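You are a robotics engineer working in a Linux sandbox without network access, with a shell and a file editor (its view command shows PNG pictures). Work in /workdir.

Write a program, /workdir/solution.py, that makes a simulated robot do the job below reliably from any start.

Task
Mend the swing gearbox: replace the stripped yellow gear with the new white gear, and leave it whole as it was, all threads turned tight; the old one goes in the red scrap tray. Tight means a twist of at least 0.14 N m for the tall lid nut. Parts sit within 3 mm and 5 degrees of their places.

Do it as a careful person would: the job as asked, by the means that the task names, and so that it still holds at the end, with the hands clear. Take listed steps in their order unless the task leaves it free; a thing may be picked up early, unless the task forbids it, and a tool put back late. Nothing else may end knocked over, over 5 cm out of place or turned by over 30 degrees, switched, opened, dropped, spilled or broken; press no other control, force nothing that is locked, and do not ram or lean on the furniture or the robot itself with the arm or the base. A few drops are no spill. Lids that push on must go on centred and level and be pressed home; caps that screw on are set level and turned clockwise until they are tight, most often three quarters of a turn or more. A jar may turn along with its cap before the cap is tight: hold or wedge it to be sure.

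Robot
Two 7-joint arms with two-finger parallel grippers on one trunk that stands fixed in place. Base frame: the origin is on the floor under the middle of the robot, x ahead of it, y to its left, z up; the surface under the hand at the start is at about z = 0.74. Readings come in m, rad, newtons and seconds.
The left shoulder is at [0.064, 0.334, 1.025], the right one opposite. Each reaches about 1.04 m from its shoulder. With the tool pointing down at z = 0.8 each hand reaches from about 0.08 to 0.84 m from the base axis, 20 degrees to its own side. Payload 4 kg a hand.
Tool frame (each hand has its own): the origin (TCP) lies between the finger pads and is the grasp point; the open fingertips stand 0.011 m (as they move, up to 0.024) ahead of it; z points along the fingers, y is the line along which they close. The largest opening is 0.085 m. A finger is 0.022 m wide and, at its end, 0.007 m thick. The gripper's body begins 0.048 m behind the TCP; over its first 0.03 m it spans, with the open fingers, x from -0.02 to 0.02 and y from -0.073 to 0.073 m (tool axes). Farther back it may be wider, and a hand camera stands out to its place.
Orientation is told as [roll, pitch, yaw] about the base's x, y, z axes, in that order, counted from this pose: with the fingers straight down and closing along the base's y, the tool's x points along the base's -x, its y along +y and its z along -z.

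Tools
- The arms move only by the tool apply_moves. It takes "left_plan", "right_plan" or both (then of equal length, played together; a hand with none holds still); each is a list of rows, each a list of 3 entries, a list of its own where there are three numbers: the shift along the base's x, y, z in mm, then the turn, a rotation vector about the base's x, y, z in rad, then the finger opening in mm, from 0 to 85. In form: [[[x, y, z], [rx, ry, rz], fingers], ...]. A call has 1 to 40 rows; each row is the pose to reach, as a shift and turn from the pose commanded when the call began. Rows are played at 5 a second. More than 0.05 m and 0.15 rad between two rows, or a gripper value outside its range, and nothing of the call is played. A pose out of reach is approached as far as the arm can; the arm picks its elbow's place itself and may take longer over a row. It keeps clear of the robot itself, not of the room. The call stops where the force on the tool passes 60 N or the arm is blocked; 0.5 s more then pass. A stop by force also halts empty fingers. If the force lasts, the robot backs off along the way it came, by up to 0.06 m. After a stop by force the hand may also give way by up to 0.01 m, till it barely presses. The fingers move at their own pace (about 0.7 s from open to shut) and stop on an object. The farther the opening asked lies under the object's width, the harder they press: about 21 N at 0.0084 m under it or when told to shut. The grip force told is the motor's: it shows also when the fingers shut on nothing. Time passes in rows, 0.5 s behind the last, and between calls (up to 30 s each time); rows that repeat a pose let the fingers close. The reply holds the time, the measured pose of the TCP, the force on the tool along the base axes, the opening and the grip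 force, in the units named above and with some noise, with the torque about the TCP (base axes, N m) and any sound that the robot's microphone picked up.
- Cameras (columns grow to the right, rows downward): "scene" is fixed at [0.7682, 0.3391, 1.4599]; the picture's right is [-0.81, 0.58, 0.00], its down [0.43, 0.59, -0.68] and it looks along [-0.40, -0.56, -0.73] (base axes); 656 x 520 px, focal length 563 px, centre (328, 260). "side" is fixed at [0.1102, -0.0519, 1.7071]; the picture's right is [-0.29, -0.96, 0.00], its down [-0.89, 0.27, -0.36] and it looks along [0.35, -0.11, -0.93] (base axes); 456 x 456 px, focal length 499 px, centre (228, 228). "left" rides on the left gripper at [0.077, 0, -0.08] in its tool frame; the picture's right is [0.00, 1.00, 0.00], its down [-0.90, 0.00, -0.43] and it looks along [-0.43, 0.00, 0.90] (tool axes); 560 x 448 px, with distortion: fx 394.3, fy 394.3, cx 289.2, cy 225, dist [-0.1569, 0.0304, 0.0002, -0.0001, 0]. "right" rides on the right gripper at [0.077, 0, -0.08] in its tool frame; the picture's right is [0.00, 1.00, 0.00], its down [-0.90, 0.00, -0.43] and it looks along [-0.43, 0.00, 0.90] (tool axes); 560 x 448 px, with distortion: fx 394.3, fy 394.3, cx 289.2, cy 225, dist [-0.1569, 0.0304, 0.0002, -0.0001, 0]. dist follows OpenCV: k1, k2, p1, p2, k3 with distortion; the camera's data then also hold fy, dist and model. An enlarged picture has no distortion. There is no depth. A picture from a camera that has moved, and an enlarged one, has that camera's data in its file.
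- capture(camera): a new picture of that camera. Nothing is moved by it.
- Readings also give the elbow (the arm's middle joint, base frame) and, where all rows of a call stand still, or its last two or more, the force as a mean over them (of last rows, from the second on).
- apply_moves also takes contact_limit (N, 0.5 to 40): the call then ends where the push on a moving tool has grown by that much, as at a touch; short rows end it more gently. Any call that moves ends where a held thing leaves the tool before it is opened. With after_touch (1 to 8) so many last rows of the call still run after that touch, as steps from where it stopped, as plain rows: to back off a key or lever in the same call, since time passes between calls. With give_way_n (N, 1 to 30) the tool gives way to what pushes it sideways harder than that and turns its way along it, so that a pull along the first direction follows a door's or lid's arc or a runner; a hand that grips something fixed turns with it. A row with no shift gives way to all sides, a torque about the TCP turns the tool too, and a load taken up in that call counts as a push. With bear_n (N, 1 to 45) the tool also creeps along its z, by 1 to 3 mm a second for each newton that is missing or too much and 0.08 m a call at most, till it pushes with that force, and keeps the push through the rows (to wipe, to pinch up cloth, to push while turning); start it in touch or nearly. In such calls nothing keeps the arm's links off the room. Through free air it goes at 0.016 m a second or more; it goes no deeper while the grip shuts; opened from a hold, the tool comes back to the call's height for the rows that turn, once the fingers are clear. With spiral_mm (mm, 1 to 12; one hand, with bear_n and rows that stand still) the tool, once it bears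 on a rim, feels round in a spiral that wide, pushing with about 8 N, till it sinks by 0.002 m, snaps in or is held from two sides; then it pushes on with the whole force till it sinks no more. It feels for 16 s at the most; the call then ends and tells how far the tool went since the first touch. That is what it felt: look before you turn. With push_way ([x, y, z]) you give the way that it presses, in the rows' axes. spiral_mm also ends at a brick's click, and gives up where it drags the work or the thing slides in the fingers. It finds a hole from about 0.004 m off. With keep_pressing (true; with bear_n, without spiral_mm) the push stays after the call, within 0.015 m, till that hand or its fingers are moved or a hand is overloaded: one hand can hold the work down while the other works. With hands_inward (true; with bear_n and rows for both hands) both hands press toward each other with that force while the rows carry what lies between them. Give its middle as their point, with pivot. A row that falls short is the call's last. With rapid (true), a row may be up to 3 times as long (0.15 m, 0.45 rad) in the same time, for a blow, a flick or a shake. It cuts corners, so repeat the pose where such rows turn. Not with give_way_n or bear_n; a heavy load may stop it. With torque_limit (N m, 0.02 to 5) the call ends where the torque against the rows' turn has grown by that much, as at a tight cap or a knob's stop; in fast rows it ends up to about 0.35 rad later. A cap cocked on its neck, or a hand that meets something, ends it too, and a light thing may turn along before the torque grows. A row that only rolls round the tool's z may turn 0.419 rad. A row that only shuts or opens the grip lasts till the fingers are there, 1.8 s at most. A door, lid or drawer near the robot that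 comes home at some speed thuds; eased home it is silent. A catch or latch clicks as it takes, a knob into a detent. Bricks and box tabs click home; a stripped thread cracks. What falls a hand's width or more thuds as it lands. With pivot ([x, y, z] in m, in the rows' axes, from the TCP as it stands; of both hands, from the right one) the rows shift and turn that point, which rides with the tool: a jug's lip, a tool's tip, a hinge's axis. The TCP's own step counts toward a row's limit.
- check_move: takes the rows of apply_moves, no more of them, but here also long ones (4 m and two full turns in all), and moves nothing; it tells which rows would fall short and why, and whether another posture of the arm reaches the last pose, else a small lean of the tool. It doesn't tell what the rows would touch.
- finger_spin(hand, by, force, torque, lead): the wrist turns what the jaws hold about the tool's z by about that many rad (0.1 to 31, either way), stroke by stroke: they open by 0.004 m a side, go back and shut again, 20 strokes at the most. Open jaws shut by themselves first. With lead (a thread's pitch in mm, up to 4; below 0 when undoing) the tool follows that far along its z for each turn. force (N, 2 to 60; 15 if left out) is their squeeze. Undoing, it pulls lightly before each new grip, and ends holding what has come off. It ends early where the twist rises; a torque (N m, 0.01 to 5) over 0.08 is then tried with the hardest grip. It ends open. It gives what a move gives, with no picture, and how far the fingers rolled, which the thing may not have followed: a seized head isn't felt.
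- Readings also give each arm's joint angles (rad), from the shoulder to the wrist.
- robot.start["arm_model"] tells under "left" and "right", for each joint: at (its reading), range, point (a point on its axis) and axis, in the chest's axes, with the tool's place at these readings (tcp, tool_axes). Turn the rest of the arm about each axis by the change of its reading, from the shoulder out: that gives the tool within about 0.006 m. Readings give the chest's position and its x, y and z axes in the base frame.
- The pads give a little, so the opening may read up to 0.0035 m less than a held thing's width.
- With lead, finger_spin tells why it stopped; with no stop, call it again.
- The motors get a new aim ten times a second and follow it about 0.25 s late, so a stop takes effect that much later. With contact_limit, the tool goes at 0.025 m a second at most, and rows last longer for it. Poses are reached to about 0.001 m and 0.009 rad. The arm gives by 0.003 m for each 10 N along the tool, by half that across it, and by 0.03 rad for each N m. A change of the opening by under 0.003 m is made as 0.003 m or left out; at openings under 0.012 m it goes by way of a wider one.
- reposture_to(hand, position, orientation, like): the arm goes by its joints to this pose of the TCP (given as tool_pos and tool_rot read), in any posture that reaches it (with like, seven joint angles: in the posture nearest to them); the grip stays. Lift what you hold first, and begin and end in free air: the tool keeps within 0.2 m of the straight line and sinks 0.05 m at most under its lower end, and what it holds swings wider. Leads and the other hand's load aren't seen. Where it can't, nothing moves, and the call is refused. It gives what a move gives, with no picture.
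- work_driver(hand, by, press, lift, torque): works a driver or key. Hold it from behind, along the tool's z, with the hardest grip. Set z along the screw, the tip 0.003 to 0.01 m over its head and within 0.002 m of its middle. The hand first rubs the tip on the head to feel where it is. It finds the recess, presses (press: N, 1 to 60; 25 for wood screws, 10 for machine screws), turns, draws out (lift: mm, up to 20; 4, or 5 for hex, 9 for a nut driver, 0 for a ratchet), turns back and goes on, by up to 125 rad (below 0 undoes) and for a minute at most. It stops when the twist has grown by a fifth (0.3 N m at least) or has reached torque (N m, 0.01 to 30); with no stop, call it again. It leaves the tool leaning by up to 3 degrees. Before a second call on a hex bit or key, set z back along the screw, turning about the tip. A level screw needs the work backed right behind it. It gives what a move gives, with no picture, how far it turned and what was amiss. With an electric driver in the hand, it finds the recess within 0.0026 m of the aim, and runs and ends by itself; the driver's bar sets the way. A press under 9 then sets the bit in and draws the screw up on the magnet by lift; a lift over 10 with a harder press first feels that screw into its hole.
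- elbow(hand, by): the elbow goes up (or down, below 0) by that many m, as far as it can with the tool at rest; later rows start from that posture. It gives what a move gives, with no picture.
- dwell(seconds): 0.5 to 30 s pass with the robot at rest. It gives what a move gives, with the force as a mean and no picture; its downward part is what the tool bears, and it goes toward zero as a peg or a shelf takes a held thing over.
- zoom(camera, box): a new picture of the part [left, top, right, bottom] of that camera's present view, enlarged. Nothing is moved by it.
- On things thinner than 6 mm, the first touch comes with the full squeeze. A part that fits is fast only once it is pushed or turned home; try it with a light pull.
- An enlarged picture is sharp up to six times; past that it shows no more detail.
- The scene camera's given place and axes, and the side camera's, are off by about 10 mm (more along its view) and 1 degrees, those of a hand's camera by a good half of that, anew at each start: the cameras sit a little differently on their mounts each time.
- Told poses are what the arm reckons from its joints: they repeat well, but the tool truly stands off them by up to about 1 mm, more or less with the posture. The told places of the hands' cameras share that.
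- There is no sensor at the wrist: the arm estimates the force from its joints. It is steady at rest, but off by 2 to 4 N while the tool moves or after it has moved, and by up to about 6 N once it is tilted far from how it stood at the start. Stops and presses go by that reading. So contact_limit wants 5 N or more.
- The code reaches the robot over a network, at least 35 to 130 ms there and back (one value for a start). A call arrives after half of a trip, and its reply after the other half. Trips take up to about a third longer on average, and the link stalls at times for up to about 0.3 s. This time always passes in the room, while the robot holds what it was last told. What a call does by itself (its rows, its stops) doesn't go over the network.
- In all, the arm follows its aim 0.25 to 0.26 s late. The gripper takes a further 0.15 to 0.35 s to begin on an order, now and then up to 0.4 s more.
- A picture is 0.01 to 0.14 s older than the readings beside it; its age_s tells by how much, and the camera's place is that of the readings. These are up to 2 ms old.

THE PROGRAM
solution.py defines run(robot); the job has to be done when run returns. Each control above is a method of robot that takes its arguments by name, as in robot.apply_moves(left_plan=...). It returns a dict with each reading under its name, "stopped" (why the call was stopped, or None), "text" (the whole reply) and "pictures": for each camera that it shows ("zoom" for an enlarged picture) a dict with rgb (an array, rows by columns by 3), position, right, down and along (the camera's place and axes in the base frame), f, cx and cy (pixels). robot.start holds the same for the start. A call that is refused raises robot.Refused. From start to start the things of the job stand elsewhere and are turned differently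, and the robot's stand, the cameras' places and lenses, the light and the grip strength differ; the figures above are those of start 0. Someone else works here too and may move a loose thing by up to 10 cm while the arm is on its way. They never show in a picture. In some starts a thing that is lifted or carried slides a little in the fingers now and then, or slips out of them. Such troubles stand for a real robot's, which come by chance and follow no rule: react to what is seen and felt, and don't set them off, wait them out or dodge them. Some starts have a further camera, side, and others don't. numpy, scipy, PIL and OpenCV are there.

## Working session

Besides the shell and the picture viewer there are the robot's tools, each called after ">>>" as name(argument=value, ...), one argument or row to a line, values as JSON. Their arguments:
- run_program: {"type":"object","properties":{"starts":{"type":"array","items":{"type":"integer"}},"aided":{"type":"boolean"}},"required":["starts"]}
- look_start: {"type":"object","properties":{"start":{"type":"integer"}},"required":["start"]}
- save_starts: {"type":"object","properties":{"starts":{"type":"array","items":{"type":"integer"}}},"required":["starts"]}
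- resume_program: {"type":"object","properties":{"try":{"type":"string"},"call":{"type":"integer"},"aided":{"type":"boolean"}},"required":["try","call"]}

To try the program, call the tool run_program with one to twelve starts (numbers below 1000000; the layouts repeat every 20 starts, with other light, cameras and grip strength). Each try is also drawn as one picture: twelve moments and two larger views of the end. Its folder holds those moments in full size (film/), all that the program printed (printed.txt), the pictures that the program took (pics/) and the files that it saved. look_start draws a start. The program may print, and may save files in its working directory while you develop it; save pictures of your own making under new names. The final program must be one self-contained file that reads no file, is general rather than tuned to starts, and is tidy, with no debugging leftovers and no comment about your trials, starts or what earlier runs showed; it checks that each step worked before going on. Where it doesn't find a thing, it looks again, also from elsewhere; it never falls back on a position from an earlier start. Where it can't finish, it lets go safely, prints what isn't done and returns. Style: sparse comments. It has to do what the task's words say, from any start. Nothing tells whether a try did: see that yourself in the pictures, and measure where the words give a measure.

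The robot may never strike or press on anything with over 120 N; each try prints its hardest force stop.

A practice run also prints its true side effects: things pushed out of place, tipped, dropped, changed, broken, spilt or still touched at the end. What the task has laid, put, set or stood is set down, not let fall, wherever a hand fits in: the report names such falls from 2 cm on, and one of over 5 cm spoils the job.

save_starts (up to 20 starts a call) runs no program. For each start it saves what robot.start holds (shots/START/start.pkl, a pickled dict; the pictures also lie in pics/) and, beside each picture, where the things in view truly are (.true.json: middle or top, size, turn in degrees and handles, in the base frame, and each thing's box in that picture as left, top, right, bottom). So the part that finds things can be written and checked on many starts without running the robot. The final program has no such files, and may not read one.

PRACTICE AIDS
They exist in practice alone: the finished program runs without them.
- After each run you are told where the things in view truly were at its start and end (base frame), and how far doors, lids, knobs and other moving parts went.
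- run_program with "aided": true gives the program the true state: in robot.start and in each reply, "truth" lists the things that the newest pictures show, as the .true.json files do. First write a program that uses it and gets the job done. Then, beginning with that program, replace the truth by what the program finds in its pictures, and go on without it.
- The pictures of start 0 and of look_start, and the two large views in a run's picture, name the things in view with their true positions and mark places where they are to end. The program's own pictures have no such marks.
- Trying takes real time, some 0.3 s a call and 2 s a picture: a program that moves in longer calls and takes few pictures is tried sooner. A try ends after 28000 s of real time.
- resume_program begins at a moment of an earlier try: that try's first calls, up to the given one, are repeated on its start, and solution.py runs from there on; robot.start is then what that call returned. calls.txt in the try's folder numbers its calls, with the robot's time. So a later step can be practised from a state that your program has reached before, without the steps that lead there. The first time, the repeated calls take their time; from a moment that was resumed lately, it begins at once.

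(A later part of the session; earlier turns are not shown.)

```bash
cd /workdir; ls; wc -l src/*.py; cat dev/build.sh
```

```text
__pycache__
dev
pics
runs
shots
solution.py
src
start0
  346 src/a_core.py
  149 src/b_models.py
  133 src/c_find.py
  206 src/d_hand.py
  504 src/e_job.py
   83 src/z_dev.py
 1421 total
#!/bin/bash
cd /workdir
if [ "$1" = final ]; then cat src/[a-e]_*.py > solution.py; else cat src/[a-e]_*.py src/z_dev.py $1 > solution.py; fi
python3 -m py_compile solution.py && wc -l solution.py
```

```bash
cd /workdir; cat src/a_core.py src/b_models.py
```

```text
"""Replace the stripped gear of the swing gearbox with the right arm and its hand camera.

Lengths are in mm, poses are 4 x 4 matrices in the base frame.
"""
import heapq
from collections import namedtuple
from functools import lru_cache
from itertools import product

import cv2
import numpy as np
from scipy.optimize import least_squares
from scipy.spatial.transform import Rotation

PI = np.pi
UP = np.array([0.0, 0.0, 1.0])


class Trouble(Exception):
    """A step did not work and could not be put right."""


# ---------------------------------------------------------------- poses

def pose(place=(0, 0, 0), turn=(0, 0, 0)):
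    T = np.eye(4)
    T[:3, :3] = Rotation.from_rotvec(turn).as_matrix()
    T[:3, 3] = place
    return T


def spun(angle):
    return pose(turn=UP * angle)


def raised(T, height):
    return pose(UP * height) @ T


def placed(T, place):
    return pose(np.asarray(place) - T[:3, 3]) @ T


def inverse(T):
    return np.linalg.inv(T)


def mapped(T, points):
    return np.asarray(points, float) @ T[:3, :3].T + T[:3, 3]


def rotvec(T):
    return Rotation.from_matrix(T[:3, :3]).as_rotvec()


def heading(T):
    return np.arctan2(T[1, 0] - T[0, 1], T[0, 0] + T[1, 1])


def lean(T):
    return np.arccos(np.clip(T[2, 2], -1, 1))


def gap(A, B):
    return np.linalg.norm(A[:3, 3] - B[:3, 3])


def swing(A, B):
    return np.linalg.norm(rotvec(inverse(A) @ B))


def wrap(angle, period=2 * PI):
    return (angle + period / 2) % period - period / 2


def level(angle):
    return np.array([np.cos(angle), np.sin(angle), 0.0])


def unit(vector):
    return vector / np.linalg.norm(vector)


# ---------------------------------------------------------------- shapes

# Styles: 'sharp' shows all edges, 'round' rims and silhouettes, 'line' a flat outline, 'mask' only hides.
Prism = namedtuple('Prism', 'corners z0 z1 style')


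def disc(radius, z0, z1, x=0.0, y=0.0, style='round', sides=32):
    angles = np.arange(sides) * 2 * PI / sides
    return Prism(np.c_[np.cos(angles), np.sin(angles)] * radius + [x, y], z0, z1, style)


def ring(radius, z, x=0.0, y=0.0):
    return disc(radius, z, z, x, y, 'line')


def block(x0, x1, y0, y1, z0, z1, style='sharp'):
    return Prism(np.array([[x0, y0], [x1, y0], [x1, y1], [x0, y1]], float), z0, z1, style)


def shifted(prisms, x, y, z):
    return [Prism(p.corners + [x, y], p.z0 + z, p.z1 + z, p.style) for p in prisms]


class Shape:
    """A union of convex prisms along z, sampled along its edges. Things can lie on its first `floors` prisms."""

    def __init__(self, prisms, step=1.0, floors=0):
        self.prisms, self.floors, self.hulls, rows = prisms, prisms[:floors], [], []
        self.corners = np.array([(*corner, z) for p in prisms for corner in p.corners for z in (p.z0, p.z1)])

        def sample(a, b, faces=np.zeros(6)):
            length = np.linalg.norm(b - a)
            count = max(1, int(length / step + 0.37))
            rows.extend(np.r_[a + (b - a) * (i + 0.5) / count, (b - a) / length, faces] for i in range(count))

        for corners, z0, z1, style in prisms:
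            sides = np.roll(corners, -1, axis=0) - corners
            normals = np.c_[sides[:, 1], -sides[:, 0], np.zeros(len(sides))] / np.hypot(*sides.T)[:, None]
            if style != 'line':
                self.hulls.append((np.vstack([normals, UP, -UP]), np.r_[(normals[:, :2] * corners).sum(1), z1, -z0]))
            for i, corner in enumerate(corners if style != 'mask' else []):
                for z in {z0, z1}:
                    sample(np.r_[corner, z], np.r_[corner + sides[i], z])
                if style != 'line':
                    sample(np.r_[corner, z0], np.r_[corner, z1], np.r_[normals[i - 1], normals[i]] * (style == 'round'))
        self.points, self.tangents, self.before, self.after = np.split(np.reshape(rows, (-1, 12)), 4, axis=1)

    def hides(self, points, eye):
        hidden = np.zeros(len(points), bool)
        for normals, offsets in self.hulls:
            outside = points @ normals.T - offsets + 0.15
            rate = (eye - points) @ normals.T + 1e-9
            crossing = -outside / rate
            hidden |= np.where(rate < 0, crossing, 0).max(1).clip(0) < np.where(rate > 0, crossing, 1).min(1).clip(None, 1)
        return hidden

    def distance(self, points):
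        return min((points @ normals.T - offsets).max(1).min(initial=np.inf) for normals, offsets in self.hulls)

    def seen_from(self, eye):
        sight = eye - self.points
        index = np.flatnonzero((sight * self.before).sum(1) * (sight * self.after).sum(1) <= 0)
        return index[~self.hides(self.points[index], eye)]


def tip_reach(opening):
    """How far the fingertips stand ahead of the TCP."""
    return np.interp(opening, [0, 20, 40, 62, 85], [24.3, 23.5, 21.5, 17.5, 11.0])


def paired(boxes, style):
    return [block(-x, x, *sorted((side * y0, side * y1)), z0, z1, style)
            for x, y0, y1, z0, z1 in boxes for side in (-1, 1)]


def finger_mask(opening):
    half, tip = opening / 2, -tip_reach(opening)
    return Shape(paired([(12, half - 0.3, half + 9, tip - 1, tip + 42), (15, half + 5, half + 16, tip + 6, tip + 42),
                         (21, half - 4, half + 45, tip + 36, 70)], 'mask'))


@lru_cache(None)
def gripper(opening):
    """The room that the gripper takes on its way in along its axis, and as it closes."""
    half, tip = opening / 2, -tip_reach(opening - 10)
    fingers = paired([(11, half, half + 7.5, tip, 50), (14, half + 5, half + 15, tip + 16, 50),
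                      (20, half, min(half + 42, 73), tip + 38, 78)], 'sharp')
    body = [disc(42, 72, 330, sides=8), block(-100, -30, -17, 17, 72, 115), block(-80, -30, -48, 48, 118, 160),
            block(30, 58, -24, 24, 80, 130)]
    return Shape(fingers + body, 5)


# ---------------------------------------------------------------- pictures

def told_camera(picture):
    u, _, vt = np.linalg.svd(np.array([picture['right'], picture['down'], picture['along']]).T)
    T = pose(np.array(picture['position']) * 1000)
    T[:3, :3] = u @ vt
    return T


class View:
    """A picture of the hand camera. `fix` is the error of the camera's mount, `screens` what hides the scene."""

    def __init__(self, picture, fix, screens=()):
        self.rgb = np.asarray(picture['rgb'], np.float32)
        self.smooth = cv2.GaussianBlur(self.rgb, (0, 0), 0.8)
        self.focal, self.centre = picture['f'], np.array([picture['cx'], picture['cy']])
        self.lens = np.array(picture.get('dist', np.zeros(5)), float)
        self.told, self.fix, self.screens = told_camera(picture), fix, list(screens)

    @property
    def camera(self):
        return self.told @ self.fix

    @property
    def eye(self):
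        return self.camera[:3, 3]

    def pixels(self, local):
        x, y = (local[..., :2] / local[..., 2:].clip(1)).clip(-1.5, 1.5).T
        k1, k2, p1, p2, k3 = self.lens
        r2 = x * x + y * y
        gain = 1 + r2 * (k1 + r2 * (k2 + r2 * k3))
        return self.centre + self.focal * np.array([x * gain + 2 * p1 * x * y + p2 * (r2 + 2 * x * x),
                                                    y * gain + p1 * (r2 + 2 * y * y) + 2 * p2 * x * y]).T

    def project(self, points):
        return self.pixels(mapped(inverse(self.camera), points))

    def inside(self, uv):
        return ((uv > 4) & (uv < np.array(self.rgb.shape[1::-1]) - 5)).all(-1)

    def clear(self, points, others=()):
        free = self.inside(self.project(points))
        for shape, T in self.screens + list(others):
            index, back = np.flatnonzero(free), inverse(T)
            free[index] = ~shape.hides(mapped(back, points[index]), mapped(back, self.eye))
        return free

    def scale(self, point):
        return self.focal / np.linalg.norm(point - self.eye)

    def onto(self, points, z):
        """Where the lines of sight through these points meet the level z."""
        return self.eye + (points - self.eye) * (z - self.eye[2]) / (points[..., 2:] - self.eye[2])

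    def read(self, uv, image=None):
        uv = uv.astype(np.float32)
        return cv2.remap(self.smooth if image is None else image, uv[..., 0], uv[..., 1], cv2.INTER_CUBIC,
                         borderMode=cv2.BORDER_REPLICATE)

    def plan(self, centre, cells, cell):
        """The picture redrawn on a level grid round `centre`, the grid, and where it is in view."""
        steps = np.arange(-cells, cells + 1) * cell
        grid = centre + np.dstack([*np.meshgrid(steps, steps), np.zeros((len(steps),) * 2)])
        uv = self.project(grid)
        image = cv2.GaussianBlur(self.rgb, (0, 0), max(0.6, 0.5 * cell * self.scale(centre)))
        return self.read(uv, image), grid, self.inside(uv)

    def edges(self, shape, T, others=()):
        """Visible edge points in the shape's frame, with their pixels and normals in the picture."""
        index = shape.seen_from(mapped(inverse(T), self.eye))
        index = index[self.clear(mapped(T, shape.points[index]), others)]
        points = shape.points[index]
        uv = self.project(mapped(T, points))
        along = self.project(mapped(T, points + 0.1 * shape.tangents[index])) - uv
        return points, uv, along[:, ::-1] * [1, -1] / (np.hypot(*along.T)[:, None] + 1e-9)

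    def nearest_edges(self, uv, normals, reach):
        """Offsets along the normals to the likeliest edges, and their contrast."""
        steps = np.arange(-reach - 1, reach + 1.01, 0.5)
        lines = uv[:, None] + steps[:, None] * normals[:, None]
        along = normals[:, None, ::-1] * [1.2, -1.2]
        profile = (self.read(lines - along) + self.read(lines) + self.read(lines + along)) / 3
        slope = np.linalg.norm(profile[:, 2:] - profile[:, :-2], axis=2)
        low, mid, high, steps = slope[:, :-2], slope[:, 1:-1], slope[:, 2:], steps[2:-2]
        peaks = (mid >= low) & (mid > high)
        best = np.arange(len(uv)), np.argmax(peaks * np.sqrt(mid) * np.exp(-1.4 * (steps / reach) ** 2), axis=1)
        curve = np.minimum(low[best] - 2 * mid[best] + high[best], -1e-6)
        return steps[best[1]] + 0.25 * np.clip((low[best] - high[best]) / curve, -1, 1), mid[best] * peaks[best]


def directions(image, floor=3.0):
    """Edge direction at doubled angle, near unit length wherever there is a distinct edge."""
    gx, gy = (np.atleast_3d(cv2.Sobel(image, cv2.CV_32F, *order, scale=1 / 8)) for order in ((1, 0), (0, 1)))
    xx, yy, xy = (gx * gx).sum(2), (gy * gy).sum(2), (gx * gy).sum(2)
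    return np.dstack([xx - yy, 2 * xy]) / (xx + yy + floor ** 2 + 3 * np.median(xx + yy))[..., None]


def doubled(normals):
    angle = 2 * np.arctan2(normals[:, 1], normals[:, 0])
    return np.c_[np.cos(angle), np.sin(angle)].astype(np.float32)


def scan(shape, poses, views, reach, cell, tint=None):
    """Slide each pose sideways by up to `reach` to where its edges match best; best poses first."""
    centre = np.mean([mapped(T, shape.points.mean(0)) for T in poses], axis=0)
    slide = int(reach / cell)
    scores = np.zeros((len(poses), 2 * slide + 1, 2 * slide + 1), np.float32)
    for view in views:
        outlines = []
        for T in poses:
            index = shape.seen_from(mapped(inverse(T), view.eye))
            points = view.onto(mapped(T, shape.points[index]), centre[2])
            along = view.onto(mapped(T, shape.points[index] + 0.1 * shape.tangents[index]), centre[2]) - points
            outlines.append((np.rint((points - centre)[:, :2] / cell).astype(int), -doubled(along)))
        half = max(np.abs(cells).max() for cells, _ in outlines)
        image, _, seen = view.plan(centre, half + slide, cell)
        field = cv2.GaussianBlur(directions(tint(image) if tint else image) * seen[..., None], (0, 0), 0.8)
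        for score, (cells, weights) in zip(scores, outlines):
            template = np.zeros((2 * half + 1, 2 * half + 1, 2), np.float32)
            np.add.at(template, tuple(cells.T[::-1] + half), weights / len(cells))
            score += cv2.matchTemplate(field, template, cv2.TM_CCORR)
    found = []
    for i in np.argsort(-scores.max((1, 2))):
        row, column = np.unravel_index(scores[i].argmax(), scores[i].shape)
        found.append(pose(np.array([column - slide, row - slide, 0]) * cell) @ poses[i])
    return found


Match = namedtuple('Match', 'pose score')
NO_MATCH = Match(None, 0.0)


def fit(shape, start, views, slack, reaches=(2, 1.2, 0.8, 0.5, 0.4), others=(), axes=np.eye(4), mount_slack=None):
    """Refine a pose on the edges in the views; the score is the share of edges that were found.

    `slack` tells how far the pose may stray along and about `axes` (in the shape's frame). With
    `mount_slack` the views' common mount error is refined too.
    """
    spread = np.r_[slack, () if mount_slack is None else mount_slack]
    x, first_fix, tiny = np.zeros(len(spread)), views[0].fix, 1e-4
    nudges = [pose(step[:3], step[3:]) for step in np.eye(6) * tiny]
    T, back = start, inverse(axes)
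    for reach in np.repeat(reaches, 2):
        system, pull, found, total = np.diag(spread ** -2.0), -x / spread ** 2, 0.0, 0
        for view in views:
            points, uv, normals = view.edges(shape, T, others)
            if len(points) < 8:
                continue
            scale = view.scale(mapped(T, points.mean(0)))
            span = max(2.0, reach * scale)
            offsets, contrast = view.nearest_edges(uv, normals, span)
            distinct = np.clip((contrast - 3) / 6, 0, 1)
            weights = distinct / (1 + (offsets / (0.35 * span)) ** 2) ** 2
            chain = inverse(view.camera) @ T
            chains = [chain @ axes @ N @ back for N in nudges] + [inverse(N) @ chain for N in nudges[:len(x) - 6]]
            J = np.array([((view.pixels(mapped(C, points)) - uv) * normals).sum(1) for C in chains]) / tiny
            weighted = J * weights * 40 / len(points) / (0.15 * span) ** 2
            system += weighted @ J.T
            pull += weighted @ offsets
            found += (distinct * (np.abs(offsets) < 0.4 * span)).sum()
            total += len(points)
        x += np.linalg.solve(system, pull)
        T = start @ axes @ pose(x[:3], x[3:6]) @ back
        for view in views if len(x) > 6 else ():
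            view.fix = first_fix @ pose(x[6:9], x[9:])
    return Match(T, found / max(total, 0.1 * len(shape.points), 1))


def best(matches):
    return max(matches, key=lambda match: match.score, default=NO_MATCH)

# ---------------------------------------------------------------- the things of the job
# A part's origin is the middle of its underside, the gearbox's is the foot of its shaft's axis.

TABLE = 740.0
TOOTH = 2 * PI / 22
PITCH, THREAD = 0.8, 3.5
LEAD = PITCH / (2 * PI)
STUDS = (42.0, -56.0)
SHAFT_TOP, STUD_TOP, BOARD_TOP, PEG_TOP = 110.8, 73.5, 12.0, 20.0
PEG_PLACES = ((62, 42), (62, -42), (-62, 34), (-62, -34), (62, 0))

FLANK = np.array([[14.88, -1.5], [17.15, -0.65], [17.15, 0.65], [14.88, 1.5]])
TEETH = np.vstack([FLANK @ spun(k * TOOTH)[:2, :2].T for k in range(22)])
GEAR = Shape([disc(15, 0, 8, style='mask'), disc(7.5, 8, 20), ring(3.19, 20), Prism(TEETH, 8, 8, 'line')], 1.5, floors=1)
KNOB = Shape([disc(5.5, 0, 13.5), disc(9.75, 13.5, 24.8), ring(3.1, 0)])
NUT = Shape([disc(5.47, 0.6, 28.5), disc(10, 28.5, 39, style='mask'), disc(9, 39, 40.3, style='mask'), ring(9.2, 40.5)])
SPRING = Shape([disc(6.12, 3.3, 13.3), ring(4.22, 13.5)])
LID = Shape([block(-22.9, 22.9, -44, 29.8, 0, 30), disc(9, 30, 36.9), ring(3.65, 36.9), block(-20.3, 20.3, -41.3, 27.3, 0, 0, 'line')]
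            + [prism for y in STUDS for prism in (disc(7.1, 0, 3, 0, y, sides=16), ring(3, 3, 0, y))], 2, floors=1)
FALLEN_GEAR = Shape([*GEAR.prisms[:3], ring(3.19, 0), Prism(TEETH, 0, 0, 'line')], 1.5)
FALLEN_NUT = Shape([disc(5.47, 0.6, 28.5), disc(9.7, 28.5, 39.7), ring(2.5, 0.6)])
FALLEN_SPRING = Shape([disc(5.3, 0, 13.5, style='mask')]
                      + [ring(5.4, 6.75 + 2.75 * coil + side) for coil in range(-2, 3) for side in (-0.65, 0.65)][1:-1])

BASE, HOUSING = block(-36, 133.9, -71.9, 78, 0, 7.9), block(-23, 23, -44, 30, 44, 49, 'mask')
MOTOR = [block(*sides, 'mask') for sides in (
    (-15, 15, -31, 17, 8, 44), (72, 101, -15, 53, 8, 36), (22, 51, 7, 31, 45, 71), (124, 138, 15, 23, 53, 63),
    (50, 124, -8, 46, 30, 86), (56, 118, -19, 57, 42, 74), (56, 118, -13, 51, 28, 88), (56, 118, -1, 39, 20, 98))]
RIM = [block(*sides, 48, 58.3, 'mask')
       for sides in ((-23, -20.4, -44, 30), (20.4, 23, -44, 30), (-23, 23, -44, -41.4), (-23, 23, 27.4, 30))]
EARS = [block(-6, 6, 30, 48.4, 50, 58), block(-6, 6, -63, -44, 50, 58)]
GEARBOX = Shape([BASE, HOUSING, *MOTOR, *RIM, *EARS, disc(3.05, 58, SHAFT_TOP),
                 block(-23, 23, -44, 30, 58.4, 58.4, 'line'), block(-20.3, 20.3, -41.3, 27.3, 58.4, 58.4, 'line'),
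                 disc(7, 52, 70, 0, -27.3, 'mask'), block(-20, 20, 14, 27, 48, 58, 'mask')]
                + [disc(2.47, 58, STUD_TOP, 0, y, sides=16) for y in STUDS], 2, floors=2)
WHOLE_GEARBOX = Shape([BASE, *MOTOR, block(-23, 23, -44, 30, 44, 58, 'mask'), block(-7, 7, -63, 49, 50, 61, 'mask')]
                      + shifted(LID.prisms[:2], 0, 0, 58) + shifted(KNOB.prisms, 0, 0, 99)
                      + [prism for y in STUDS for prism in shifted(NUT.prisms, 0, y, 62)], 2.5)
PEGS = Shape([disc(2.0 if x > 0 else 2.26, BOARD_TOP, PEG_TOP, x, y, sides=16) for x, y in PEG_PLACES])
BOARD = Shape([block(-94.9, 94.9, -64.9, 64.9, 1.1, BOARD_TOP)] + PEGS.prisms, 4, floors=1)
TRAY = Shape([block(-65, 65, -50, 50, 0, 4, 'mask'), block(-65, 65, -50, 50, 28, 28, 'line')]
             + [block(*side, 0, 28, 'mask')
                for side in ((-65, -62, -50, 50), (62, 65, -50, 50), (-65, 65, -50, -47), (-65, 65, 47, 50))], 3, floors=1)

# The table, and room that the hand keeps out of (wall, window sill, leaflet, what lies far to the left).
ROOM = Shape([block(*sides, 'mask') for sides in (
    (-900, 900, -900, 900, -100, 0), (-900, 900, -900, -340, 0, 900), (-900, 105, -900, -295, 260, 310),
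    (200, 900, -900, 900, 0, 60), (230, 900, -900, 900, 0, 130), (265, 900, -900, 900, 0, 300), (-900, 900, 400, 900, 0, 60))],
    floors=1)


def blue(rgb):
    return rgb[..., 2] - rgb[..., 0]


def white(rgb):
    return 2 * rgb.min(-1) - rgb.max(-1)


def yellow(rgb):
    return rgb[..., 1] - rgb[..., 2]


def red(rgb):
    return 255 * (rgb[..., 0] - rgb[..., 1]) / (rgb[..., 0] + 10)


class Thing:
    def __init__(self, name, shape):
        self.name, self.shape = name, shape
        self.support, self.local = None, None

    @property
    def pose(self):
        return self.support.pose @ self.local if self.support else self.local

    def is_at(self, T):
        self.local = inverse(self.support.pose) @ T if self.support else T

    def lay(self, support, T):
        self.support = support
        self.is_at(T)


# Where a part can be gripped: across this point, this wide, along any of these directions.
Pinch = namedtuple('Pinch', 'point width ways')
ALL_ROUND = [level(k * PI / 12) for k in range(24)]
ACROSS, ALONG, ENDWISE = ALL_ROUND[::12], ALL_ROUND[6::12], [UP, -UP]

# Where a part goes: on what, how, over a post of which height, and with which heading of the hand.
Place = namedtuple('Place', 'support local post yaw')


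class Part(Thing):
    """A part that gets handled.

    It is carried by its first pinch, with the TCP at `hold`. `rests` are the tilts, with the heights of its
    middle, at which it may come to lie, `steady` is the tilt from which it settles back, and `period` the
    turn after which it looks the same (None if it is round).
    """

    def __init__(self, name, shapes, tint, size, hold, play, pinches, rests, steady, period=None):
        super().__init__(name, shapes[0])
        self.shapes, self.tint, self.size, self.period = shapes, tint, size, period
        self.hold, self.pinches, self.width = np.array(hold, float), pinches, pinches[0].width
        self.opening = self.width + play
        self.corners = np.vstack([shape.corners for shape in shapes])
        self.height = self.corners[:, 2].max()
        self.rests, self.steady = [(0.0, self.height / 2), *rests], steady
        self.spin_slack = 0.05 if period else 1e-4
        self.seat = self.parking = self.place = None
        self.misses = []

    def outline(self, T):
        return self.shapes[-1] if lean(T) > 1 else self.shapes[0]

    def spins(self, step):
        return np.arange(0, self.period - 0.01, step) if self.period else [0.0]

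    @property
    def middle(self):
        return mapped(self.pose, UP * self.height / 2)


def knob():
    pinches = [Pinch((0, 0, 19), 19.7, ALL_ROUND), Pinch((0, 0, 12.4), 24.8, ENDWISE)]
    return Part('knob', [KNOB], blue, 16, (0, 0, 35), 14, pinches, [(PI / 2, 9.7), (PI, 12.4)], 0.16)


def nut():
    pinches = [Pinch((0, 0, 34), 19.8, ALL_ROUND), Pinch((0, 0, 20), 11, ALL_ROUND), Pinch((0, 0, 20), 40, ENDWISE)]
    return Part('lid nut', [NUT, FALLEN_NUT], yellow, 16, (0, 0, 54), 11, pinches, [(1.42, 8.3), (PI, 20)], 0.1)


def lid():
    pinches = [Pinch((0, -7, 17), 45.9, ACROSS), Pinch((0, -7, 18), 73.8, ALONG)]
    return Part('lid', [LID], white, 40, (0, -7, 34), 12, pinches, [(PI, 18.4), (PI / 2, 23), (0.75, 35)], 0.3, 2 * PI)


def spring():
    pinches = [Pinch((0, 0, 6.7), 14, ALL_ROUND), Pinch((0, 0, 6.7), 13.5, ENDWISE)]
    return Part('spring', [SPRING, FALLEN_SPRING], blue, 9, (0, 0, 25), 11, pinches, [(PI / 2, 7)], 0.4)


def gear(name, tint):
    pinches = [Pinch((0, 0, 14), 14.8, ALL_ROUND), Pinch((0, 0, 4), 33.5, ALL_ROUND)]
    return Part(name, [GEAR, FALLEN_GEAR], tint, 16, (0, 0, 33), 5, pinches, [(0.62, 17), (2.2, 11), (PI, 10)], 0.5, TOOTH)
```

```bash
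cd /workdir; cat src/c_find.py src/d_hand.py
```

```text
# ---------------------------------------------------------------- finding things

def ground(view, z=TABLE):
    """Where the middle of the picture meets the level z."""
    return view.onto(view.eye + view.camera[:3, 2], z)


def spots(views, tint, radius, z, others=()):
    """Places at the level z where a patch of about this radius stands out all round in a tint, strongest first."""
    found, cell = [], radius / 5
    around = np.rint([8 * level(k * PI / 8)[:2] for k in range(16)]).astype(int)
    for view in views:
        image, grid, seen = view.plan(ground(view, z), int(0.75 * (view.eye[2] - z) / cell), cell)
        surround = cv2.GaussianBlur(tint(image), (0, 0), 0.8)
        surround = np.percentile([np.roll(surround, shift, (0, 1)) for shift in around], 80, axis=0)
        patches = (cv2.GaussianBlur(tint(image), (0, 0), 2.2) - surround).astype(np.float32) * seen
        peaks = (patches == cv2.dilate(patches, np.ones((11, 11)))) & (patches > 5)
        free = view.clear(grid[peaks], others)
        found += zip(patches[peaks][free], grid[peaks][free])
    places = []
    for _, place in sorted(found, key=lambda spot: -spot[0]):
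        if all(np.linalg.norm(place - known) > 2 * radius for known in places):
            places.append(place)
    return places


def share_seen(shape, T, view):
    return view.clear(mapped(T, shape.points)).mean()


def find_gearbox(views):
    matches = []
    for view in views:
        for place in spots([view], blue, 10, TABLE + 124)[:2]:
            poses = [pose(place - UP * 124) @ spun(k * PI / 36) for k in range(72)]
            T = scan(WHOLE_GEARBOX, poses, [view], 12, 2)[0]
            T, score = fit(WHOLE_GEARBOX, T, [view], [8, 8, 12, 0.02, 0.02, 0.05], (4, 2.5, 1.5))
            matches.append(Match(T, score * share_seen(WHOLE_GEARBOX, T, view)))
    return best(matches)


def find_oblong(shape, views, shades, others):
    """Find a flat oblong thing on the table whose redness lies between the two `shades`."""
    matches = []
    for view in views:
        poses = [pose(ground(view)) @ spun(k * PI / 36) for k in range(36)]
        for T in scan(shape, poses, [view], 260, 4, red)[:6]:
            middle = mapped(T, [(x, y, 6) for x in (-35, 0, 35) for y in (-25, 0, 25)])
            shade = np.median(red(view.read(view.project(middle)[None])))
            if shades[0] < shade < shades[1] and view.clear(middle, others).mean() > 0.6:
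                T, score = fit(shape, T, [view], [6, 6, 1, 0.003, 0.003, 0.06], (5, 3, 1.5), others)
                matches.append(Match(T, score * share_seen(shape, T, view)))
    return best(matches)


def calibrate(views, rough):
    """Find the error of the camera's mount, and the gearbox's pose, from views all round the gearbox."""
    sightings = []
    for view in views:
        view.fix = np.eye(4)
        ahead = mapped(rough, UP * 90) - view.eye
        poses = [pose(ahead * push / np.linalg.norm(ahead)) @ rough @ spun(turn)
                 for push in (-16, -8, 0, 8, 16) for turn in (-0.04, 0, 0.04)]
        T, score = best(fit(WHOLE_GEARBOX, T, [view], [8, 8, 12, 0.02, 0.02, 0.05], (4, 2.5, 1.5, 0.8))
                        for T in scan(WHOLE_GEARBOX, poses, [view], 36, 1.5)[:2])
        if score > 0.5:
            sightings.append((view, T))
    if len(sightings) < 4:
        return NO_MATCH
    marks = WHOLE_GEARBOX.points[::25]

    def misfit(x):
        fix, T = pose(x[:3], x[3:6]), rough @ pose(x[6:9], x[9:])
        errors = [view.pixels(mapped(inverse(view.told @ fix) @ T, marks)) - view.project(mapped(seen, marks))
                  for view, seen in sightings]
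        return np.r_[np.ravel(errors), x / [6, 6, 10, 0.015, 0.015, 0.015, 20, 20, 2, 0.003, 0.003, 0.1]]

    x = least_squares(misfit, np.zeros(12), loss='soft_l1', x_scale=[1, 1, 1, 0.01, 0.01, 0.01] * 2).x
    for view in views:
        view.fix = pose(x[:3], x[3:6])
    return fit(WHOLE_GEARBOX, rough @ pose([x[6], x[7], 0], UP * x[11]), views, [3, 3, 1, 0.003, 0.003, 0.02],
               (2, 1.2, 0.8, 0.5), mount_slack=[3, 3, 3, 0.01, 0.01, 0.01])


def levels(point, view, others):
    """The heights of the faces on which a part seen at this point may rest."""
    tops = set()
    for shape, T in others:
        for prism in shape.floors:
            local = mapped(inverse(T), view.onto(point, T[2, 3] + prism.z1 + 8))[:2]
            if (local > prism.corners.min(0) - 12).all() and (local < prism.corners.max(0) + 12).all():
                tops.add(round(T[2, 3] + prism.z1))
    return tops


def refit(part, start, views, others, slant):
    """Refine a loose part's pose. It counts for less if much of the part would be hidden, for nothing if sunk in."""
    shape, slack = part.outline(start), [part.size / 8] * 3 + [slant, slant, part.spin_slack]
    T, score = fit(shape, start, views, slack, np.geomspace(0.14 * part.size, 0.45, 4), others, pose(UP * part.height / 2))
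    core = mapped(T, np.outer([4, part.height / 2, part.height - 4], UP))
    if any(other.distance(mapped(inverse(P), core)) < -3.4 for other, P in others):
        return NO_MATCH
    shown = [view.clear(mapped(T, shape.points[shape.seen_from(mapped(inverse(T), view.eye))]), others).mean() for view in views]
    return Match(T, score * np.mean(shown) ** 0.25 * (0.9 if slant > 0.01 else 1.0))


def find_part(part, point, views, others):
    """Find a loose part near a point of the first view, in any way that it may have come to lie."""
    matches = []
    for z, (tilt, height) in product(levels(point, views[0], others), part.rests):
        slanted = 0 < tilt < 3
        place = pose(views[0].onto(point, z + height))
        poses = [place @ spun(yaw) @ pose(turn=(tilt, 0, 0)) @ spun(spin) @ pose(-UP * part.height / 2)
                 for yaw in (np.arange(30) * PI / 15 if slanted else [0])
                 for spin in part.spins(PI / 4 if slanted and part.size > 20 else 0.072)]
        for start in scan(part.outline(poses[0]), poses, views[:1], part.size + 8, part.size / 25)[:2]:
            matches += [refit(part, start, views, others, slant) for slant in [0.12] + [1e-3] * (not slanted)]
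    return best(matches)


def follow(shape, T, views, others, reach):
    """Measure anew a thing that stands on the table and may have been shifted by up to `reach`."""
    slack = [2, 2, 0.05, 1e-4, 1e-4, 0.02]
    still = fit(shape, T, views, [0.4, 0.4, 0.05, 1e-4, 1e-4, 0.003], (1.2, 0.8, 0.5), others)
    match = fit(shape, T, views, slack, (2, 1.2, 0.8, 0.5), others)
    match = match if match.score > 1.15 * still.score else still
    if match.score > 0.5:
        return match
    poses = scan(shape, [T @ spun(turn) for turn in np.arange(-6, 7) * 0.03], views[:1], reach, 1.5)
    moved = best(fit(shape, T, views, slack, (2, 1.2, 0.8, 0.5), others) for T in poses[:2])
    return moved if moved.score > 1.25 * match.score else match


# ---------------------------------------------------------------- the arm

CAMERA, SIGHT = np.array([-77.0, 0.0, 80.0]), np.array([0.43, 0.0, -0.903])
SHOULDER = np.array([64.0, -334.0, 1025.0])
UPPER_ARM, FOREARM, WRIST = 421.0, 314.0, 310.0
LOWEST_YAW = 0.45
INWARD_POSTURE = [1.2, 0.25, 0.8, 1.7, 0.15, 1.45, -2.0]


class Dropped(Exception):
    """The part has left the fingers."""


def viewpoint(point, yaw, tilt, distance, roll=0.0):
    """The pose of the hand from which its camera looks straight at a point."""
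    T = spun(yaw) @ pose(turn=[0, tilt, 0]) @ pose(turn=[roll, 0, 0])
    return placed(T, point - mapped(T, CAMERA + SIGHT * distance))


def wrist_yaw(T):
    """The heading as an angle within the wrist's range."""
    return (heading(T) - LOWEST_YAW) % (2 * PI) + LOWEST_YAW


def strain(T):
    """How near a pose brings the elbow or the wrist to a limit; beyond 1 it is out of reach."""
    arm = mapped(T, UP * WRIST) - SHOULDER
    span, way = np.linalg.norm(arm), unit(arm)
    bend = np.arccos(np.clip((span ** 2 + FOREARM ** 2 - UPPER_ARM ** 2) / (2 * span * FOREARM), -1, 1))
    forearm = way * np.cos(bend) + unit(way * way[2] - UP) * np.sin(bend)
    return max(abs(span - 485) / 239, np.arccos(np.clip(-forearm @ T[:3, 2], -1, 1)) / 2.0, abs(wrist_yaw(T) - 3.6) / 2.85)


class Hand:
    """The right gripper. Its frame is the tool's, turned so that z points up when the fingers point down."""

    def __init__(self, robot):
        self.robot, self.fix, self.mounts, self.sounds = robot, np.eye(4), [], set()
        self.opening, self.held, self.grasp = 85.0, None, None
        self.note(robot.start)
        self.aim = self.pose

    def note(self, reply):
        turn = Rotation.from_euler('xyz', reply['right_tool_rot']).as_rotvec()
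        self.pose = pose(np.array(reply['right_tool_pos']) * 1000, turn)
        self.width = reply['right_grip_width'] * 1000
        self.wrist = reply['right_joint angles'][6]
        self.elbow = np.array(reply['right_elbow']) * 1000
        self.stopped = reply['stopped'] or ('out of reach' if 'out of reach' in reply['text'] else '')
        self.sounds |= {sound for sound in ('snap', 'crack') if sound in reply['text']}

    def elbow_strays(self):
        """Tells whether the elbow has drifted outward. It swings out by itself as the hand turns anticlockwise."""
        inward = unit(np.cross(UP, mapped(self.pose, UP * WRIST) - SHOULDER))
        return (self.elbow - SHOULDER) @ inward < 45 * (1.3 - wrist_yaw(self.pose))

    def overhang(self, T):
        """How far the gripper and what it holds reach below the TCP."""
        points = gripper(round(self.opening)).corners
        if self.held:
            points = np.vstack([points, mapped(self.held.local, self.held.corners)])
        return -(points @ T[2, :3]).min()

    def path(self, targets, step):
        poses, A, middle = [], self.aim, self.wrist + 3.3
        yaw = middle + wrap(heading(A) - middle)
        for B in targets:
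            a = np.r_[A[:3, 3], yaw, rotvec(spun(-yaw) @ A)]
            yaw = yaw + wrap(heading(B) - yaw) if abs(wrap(heading(B) - yaw)) < 0.1 else wrist_yaw(B)
            b = np.r_[B[:3, 3], yaw, rotvec(spun(-yaw) @ B)]
            count = int(max(gap(A, B) / step, (abs(b[3] - a[3]) + np.linalg.norm((b - a)[4:])) / 0.148)) + 1
            poses += [pose(x[:3], UP * x[3]) @ pose(turn=x[4:]) for x in np.linspace(a, b, count + 1)[1:]]
            A = B
        return poses

    def rows(self, poses):
        rows, turn = [], np.zeros(3)
        for T in poses:
            short = rotvec(T @ inverse(self.aim))
            long = short * (1 - 2 * PI / (np.linalg.norm(short) + 1e-12))
            turn = min(short, long, key=lambda way: np.linalg.norm(way - turn))
            rows.append([(T - self.aim)[:3, 3].tolist(), turn.tolist(), float(self.opening)])
        return rows

    def reaches(self, *targets):
        rows = self.rows(self.path(targets, 45))
        rows = rows[::-1][::len(rows) // 40 + 1][::-1]
        return 'every row is in reach' in self.robot.check_move(right_plan=rows)['text']

    def move(self, *targets, step=40, rest=0, **options):
        """Go through the targets in rows of `step` mm; tells whether nothing stopped the hand."""
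        poses = self.path(targets, step)
        poses += poses[-1:] * rest
        for first in range(0, len(poses), 40):
            start, played = self.aim, poses[first:first + 40]
            self.note(self.robot.apply_moves(right_plan=self.rows(played), **options))
            self.aim = self.pose if self.stopped or 'bear_n' in options else played[-1]
            if 'as was asked' in self.stopped and 'contact_limit' in options:
                way = (played[-1] - start)[:3, 3]
                share = (self.pose - start)[:3, 3] @ way / (way @ way + 1e-9)
                self.aim = placed(min(played, key=lambda T: gap(T, self.pose)), start[:3, 3] + share * way)
            if self.held and (self.width < self.grasp.width - 5 or 'left the tool' in self.stopped):
                raise Dropped()
            if self.stopped:
                return False
        return True

    def fingers(self, opening):
        self.opening = opening
        self.move(self.aim, rest=1)

    def press(self, force, **options):
        self.move(self.aim, rest=2, bear_n=force, **options)

    def twist(self, angle, torque):
        """Turn on clockwise what is between the fingers; tells whether it took that torque."""
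        self.note(self.robot.finger_spin(hand='right', by=angle, force=20, torque=torque, lead=PITCH))
        self.aim, self.opening = self.pose, self.width
        return 'torque' in self.stopped

    def reposture(self, T):
        orientation = Rotation.from_matrix(T[:3, :3]).as_euler('xyz').tolist()
        try:
            self.note(self.robot.reposture_to(hand='right', position=(T[:3, 3] / 1000).tolist(), orientation=orientation,
                                              like=INWARD_POSTURE))
            self.aim = self.pose
        except self.robot.Refused:
            print('The arm keeps its posture.')

    def view(self, reply):
        picture = next(iter(reply['pictures'].values()))
        if 'zoom' not in reply['pictures']:
            told = told_camera(picture)
            self.mounts.append(inverse(self.pose) @ told)
            self.pose = told @ inverse(np.mean(self.mounts, axis=0))
        return View(picture, self.fix, [(finger_mask(self.width), self.pose)])

    def look(self):
        wide = self.view(self.robot.capture(camera='right'))
        lag = inverse(self.aim) @ self.pose
        self.aim = self.aim @ pose(0.5 * lag[:3, 3], 0.3 * rotvec(lag))
        return wide

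    def zoom(self, wide, points, margin):
        """An enlarged picture of these points, which the picture just taken shows."""
        uv, size = wide.project(np.array(points)), np.array(wide.rgb.shape[1::-1])
        half = size * np.clip(((np.ptp(uv, axis=0) / 2 + margin * wide.scale(points[0])) / size).max(), 0.1, 0.45)
        centre = np.clip((uv.min(0) + uv.max(0)) / 2, half, size - half)
        return self.view(self.robot.zoom(camera='right', box=np.r_[centre - half, centre + half].astype(int).tolist()))

    def inspect(self, points, margin):
        wide = self.look()
        return [wide, self.zoom(wide, points, margin)]


def park_left_arm(robot):
    shift = np.array([280.0, 500.0, 1130.0]) - np.array(robot.start['left_tool_pos']) * 1000
    steps = np.linspace(0, shift, int(np.linalg.norm(shift) / 45) + 2)[1:]
    robot.apply_moves(left_plan=[[step.tolist(), [0, 0, 0], 85] for step in steps])


# ---------------------------------------------------------------- grasps

# The hand's pose in the part's frame, the width between the pads, their opening, and whether it is the carrying grasp.
Grasp = namedtuple('Grasp', 'local width opening proper')
PITCHES = np.arange(-0.75, 1.11, 0.05)
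VERTICALS = np.c_[-np.sin(PITCHES), 0 * PITCHES, np.cos(PITCHES)]


def stance(part, grasp):
    """How to set down a part so held that it ends most nearly upright: a cost, the hand's pitch and its height."""
    held = inverse(grasp.local)
    lows = (mapped(held, part.corners) @ VERTICALS.T).min(0)
    grounded = (gripper(round(grasp.opening)).corners @ VERTICALS.T).min(0) < lows + 0.5
    tilts = np.arccos(np.clip(VERTICALS @ held[:3, 2], -1, 1))
    costs = np.min([rest + np.abs(tilts - rest) + 4 * (np.abs(tilts - rest) > part.steady) for rest, _ in part.rests], axis=0)
    costs += 20 * grounded + 0.1 * np.abs(PITCHES)
    choice = costs.argmin()
    return costs[choice], PITCHES[choice], -lows[choice]


def proper_grasps(part, opening):
    return [Grasp(pose(part.hold) @ spun(np.arctan2(-way[0], way[1])), part.width, opening, True)
            for way in part.pinches[0].ways]


def side_grasps(part):
    """Grasps of a loose part at any pitch, with the pads more or less far over it, and their costs."""
    T = part.pose
    floor = mapped(T, part.corners)[:, 2].min()
    for rank, pinch in enumerate(part.pinches):
        for across in pinch.ways @ T[:3, :3].T:
            if abs(across[2]) > 0.55:
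                continue
            frame = pose(mapped(T, pinch.point))
            ahead = unit(np.cross(across, UP))
            frame[:3, :3] = np.c_[ahead, across, np.cross(ahead, across)]
            for pitch, aside, depth in product(PITCHES[::3], (0, -5, 5), (10, 7, 5, 3.5)):
                hand = frame @ pose(turn=(0, pitch, 0)) @ pose((aside, 0, tip_reach(pinch.width) - depth))
                grasp = Grasp(inverse(T) @ hand, pinch.width, min(pinch.width + 14, 85), False)
                if strain(hand) < 1 and mapped(hand, gripper(round(grasp.opening)).corners)[:, 2].min() > floor + 0.5:
                    cost = 2 * stance(part, grasp)[0] + 0.5 * rank + 2 * abs(across[2]) + 0.03 * abs(aside) + 5 / depth
                    yield cost, grasp
                    yield cost + 1, grasp._replace(opening=pinch.width + 6)
```

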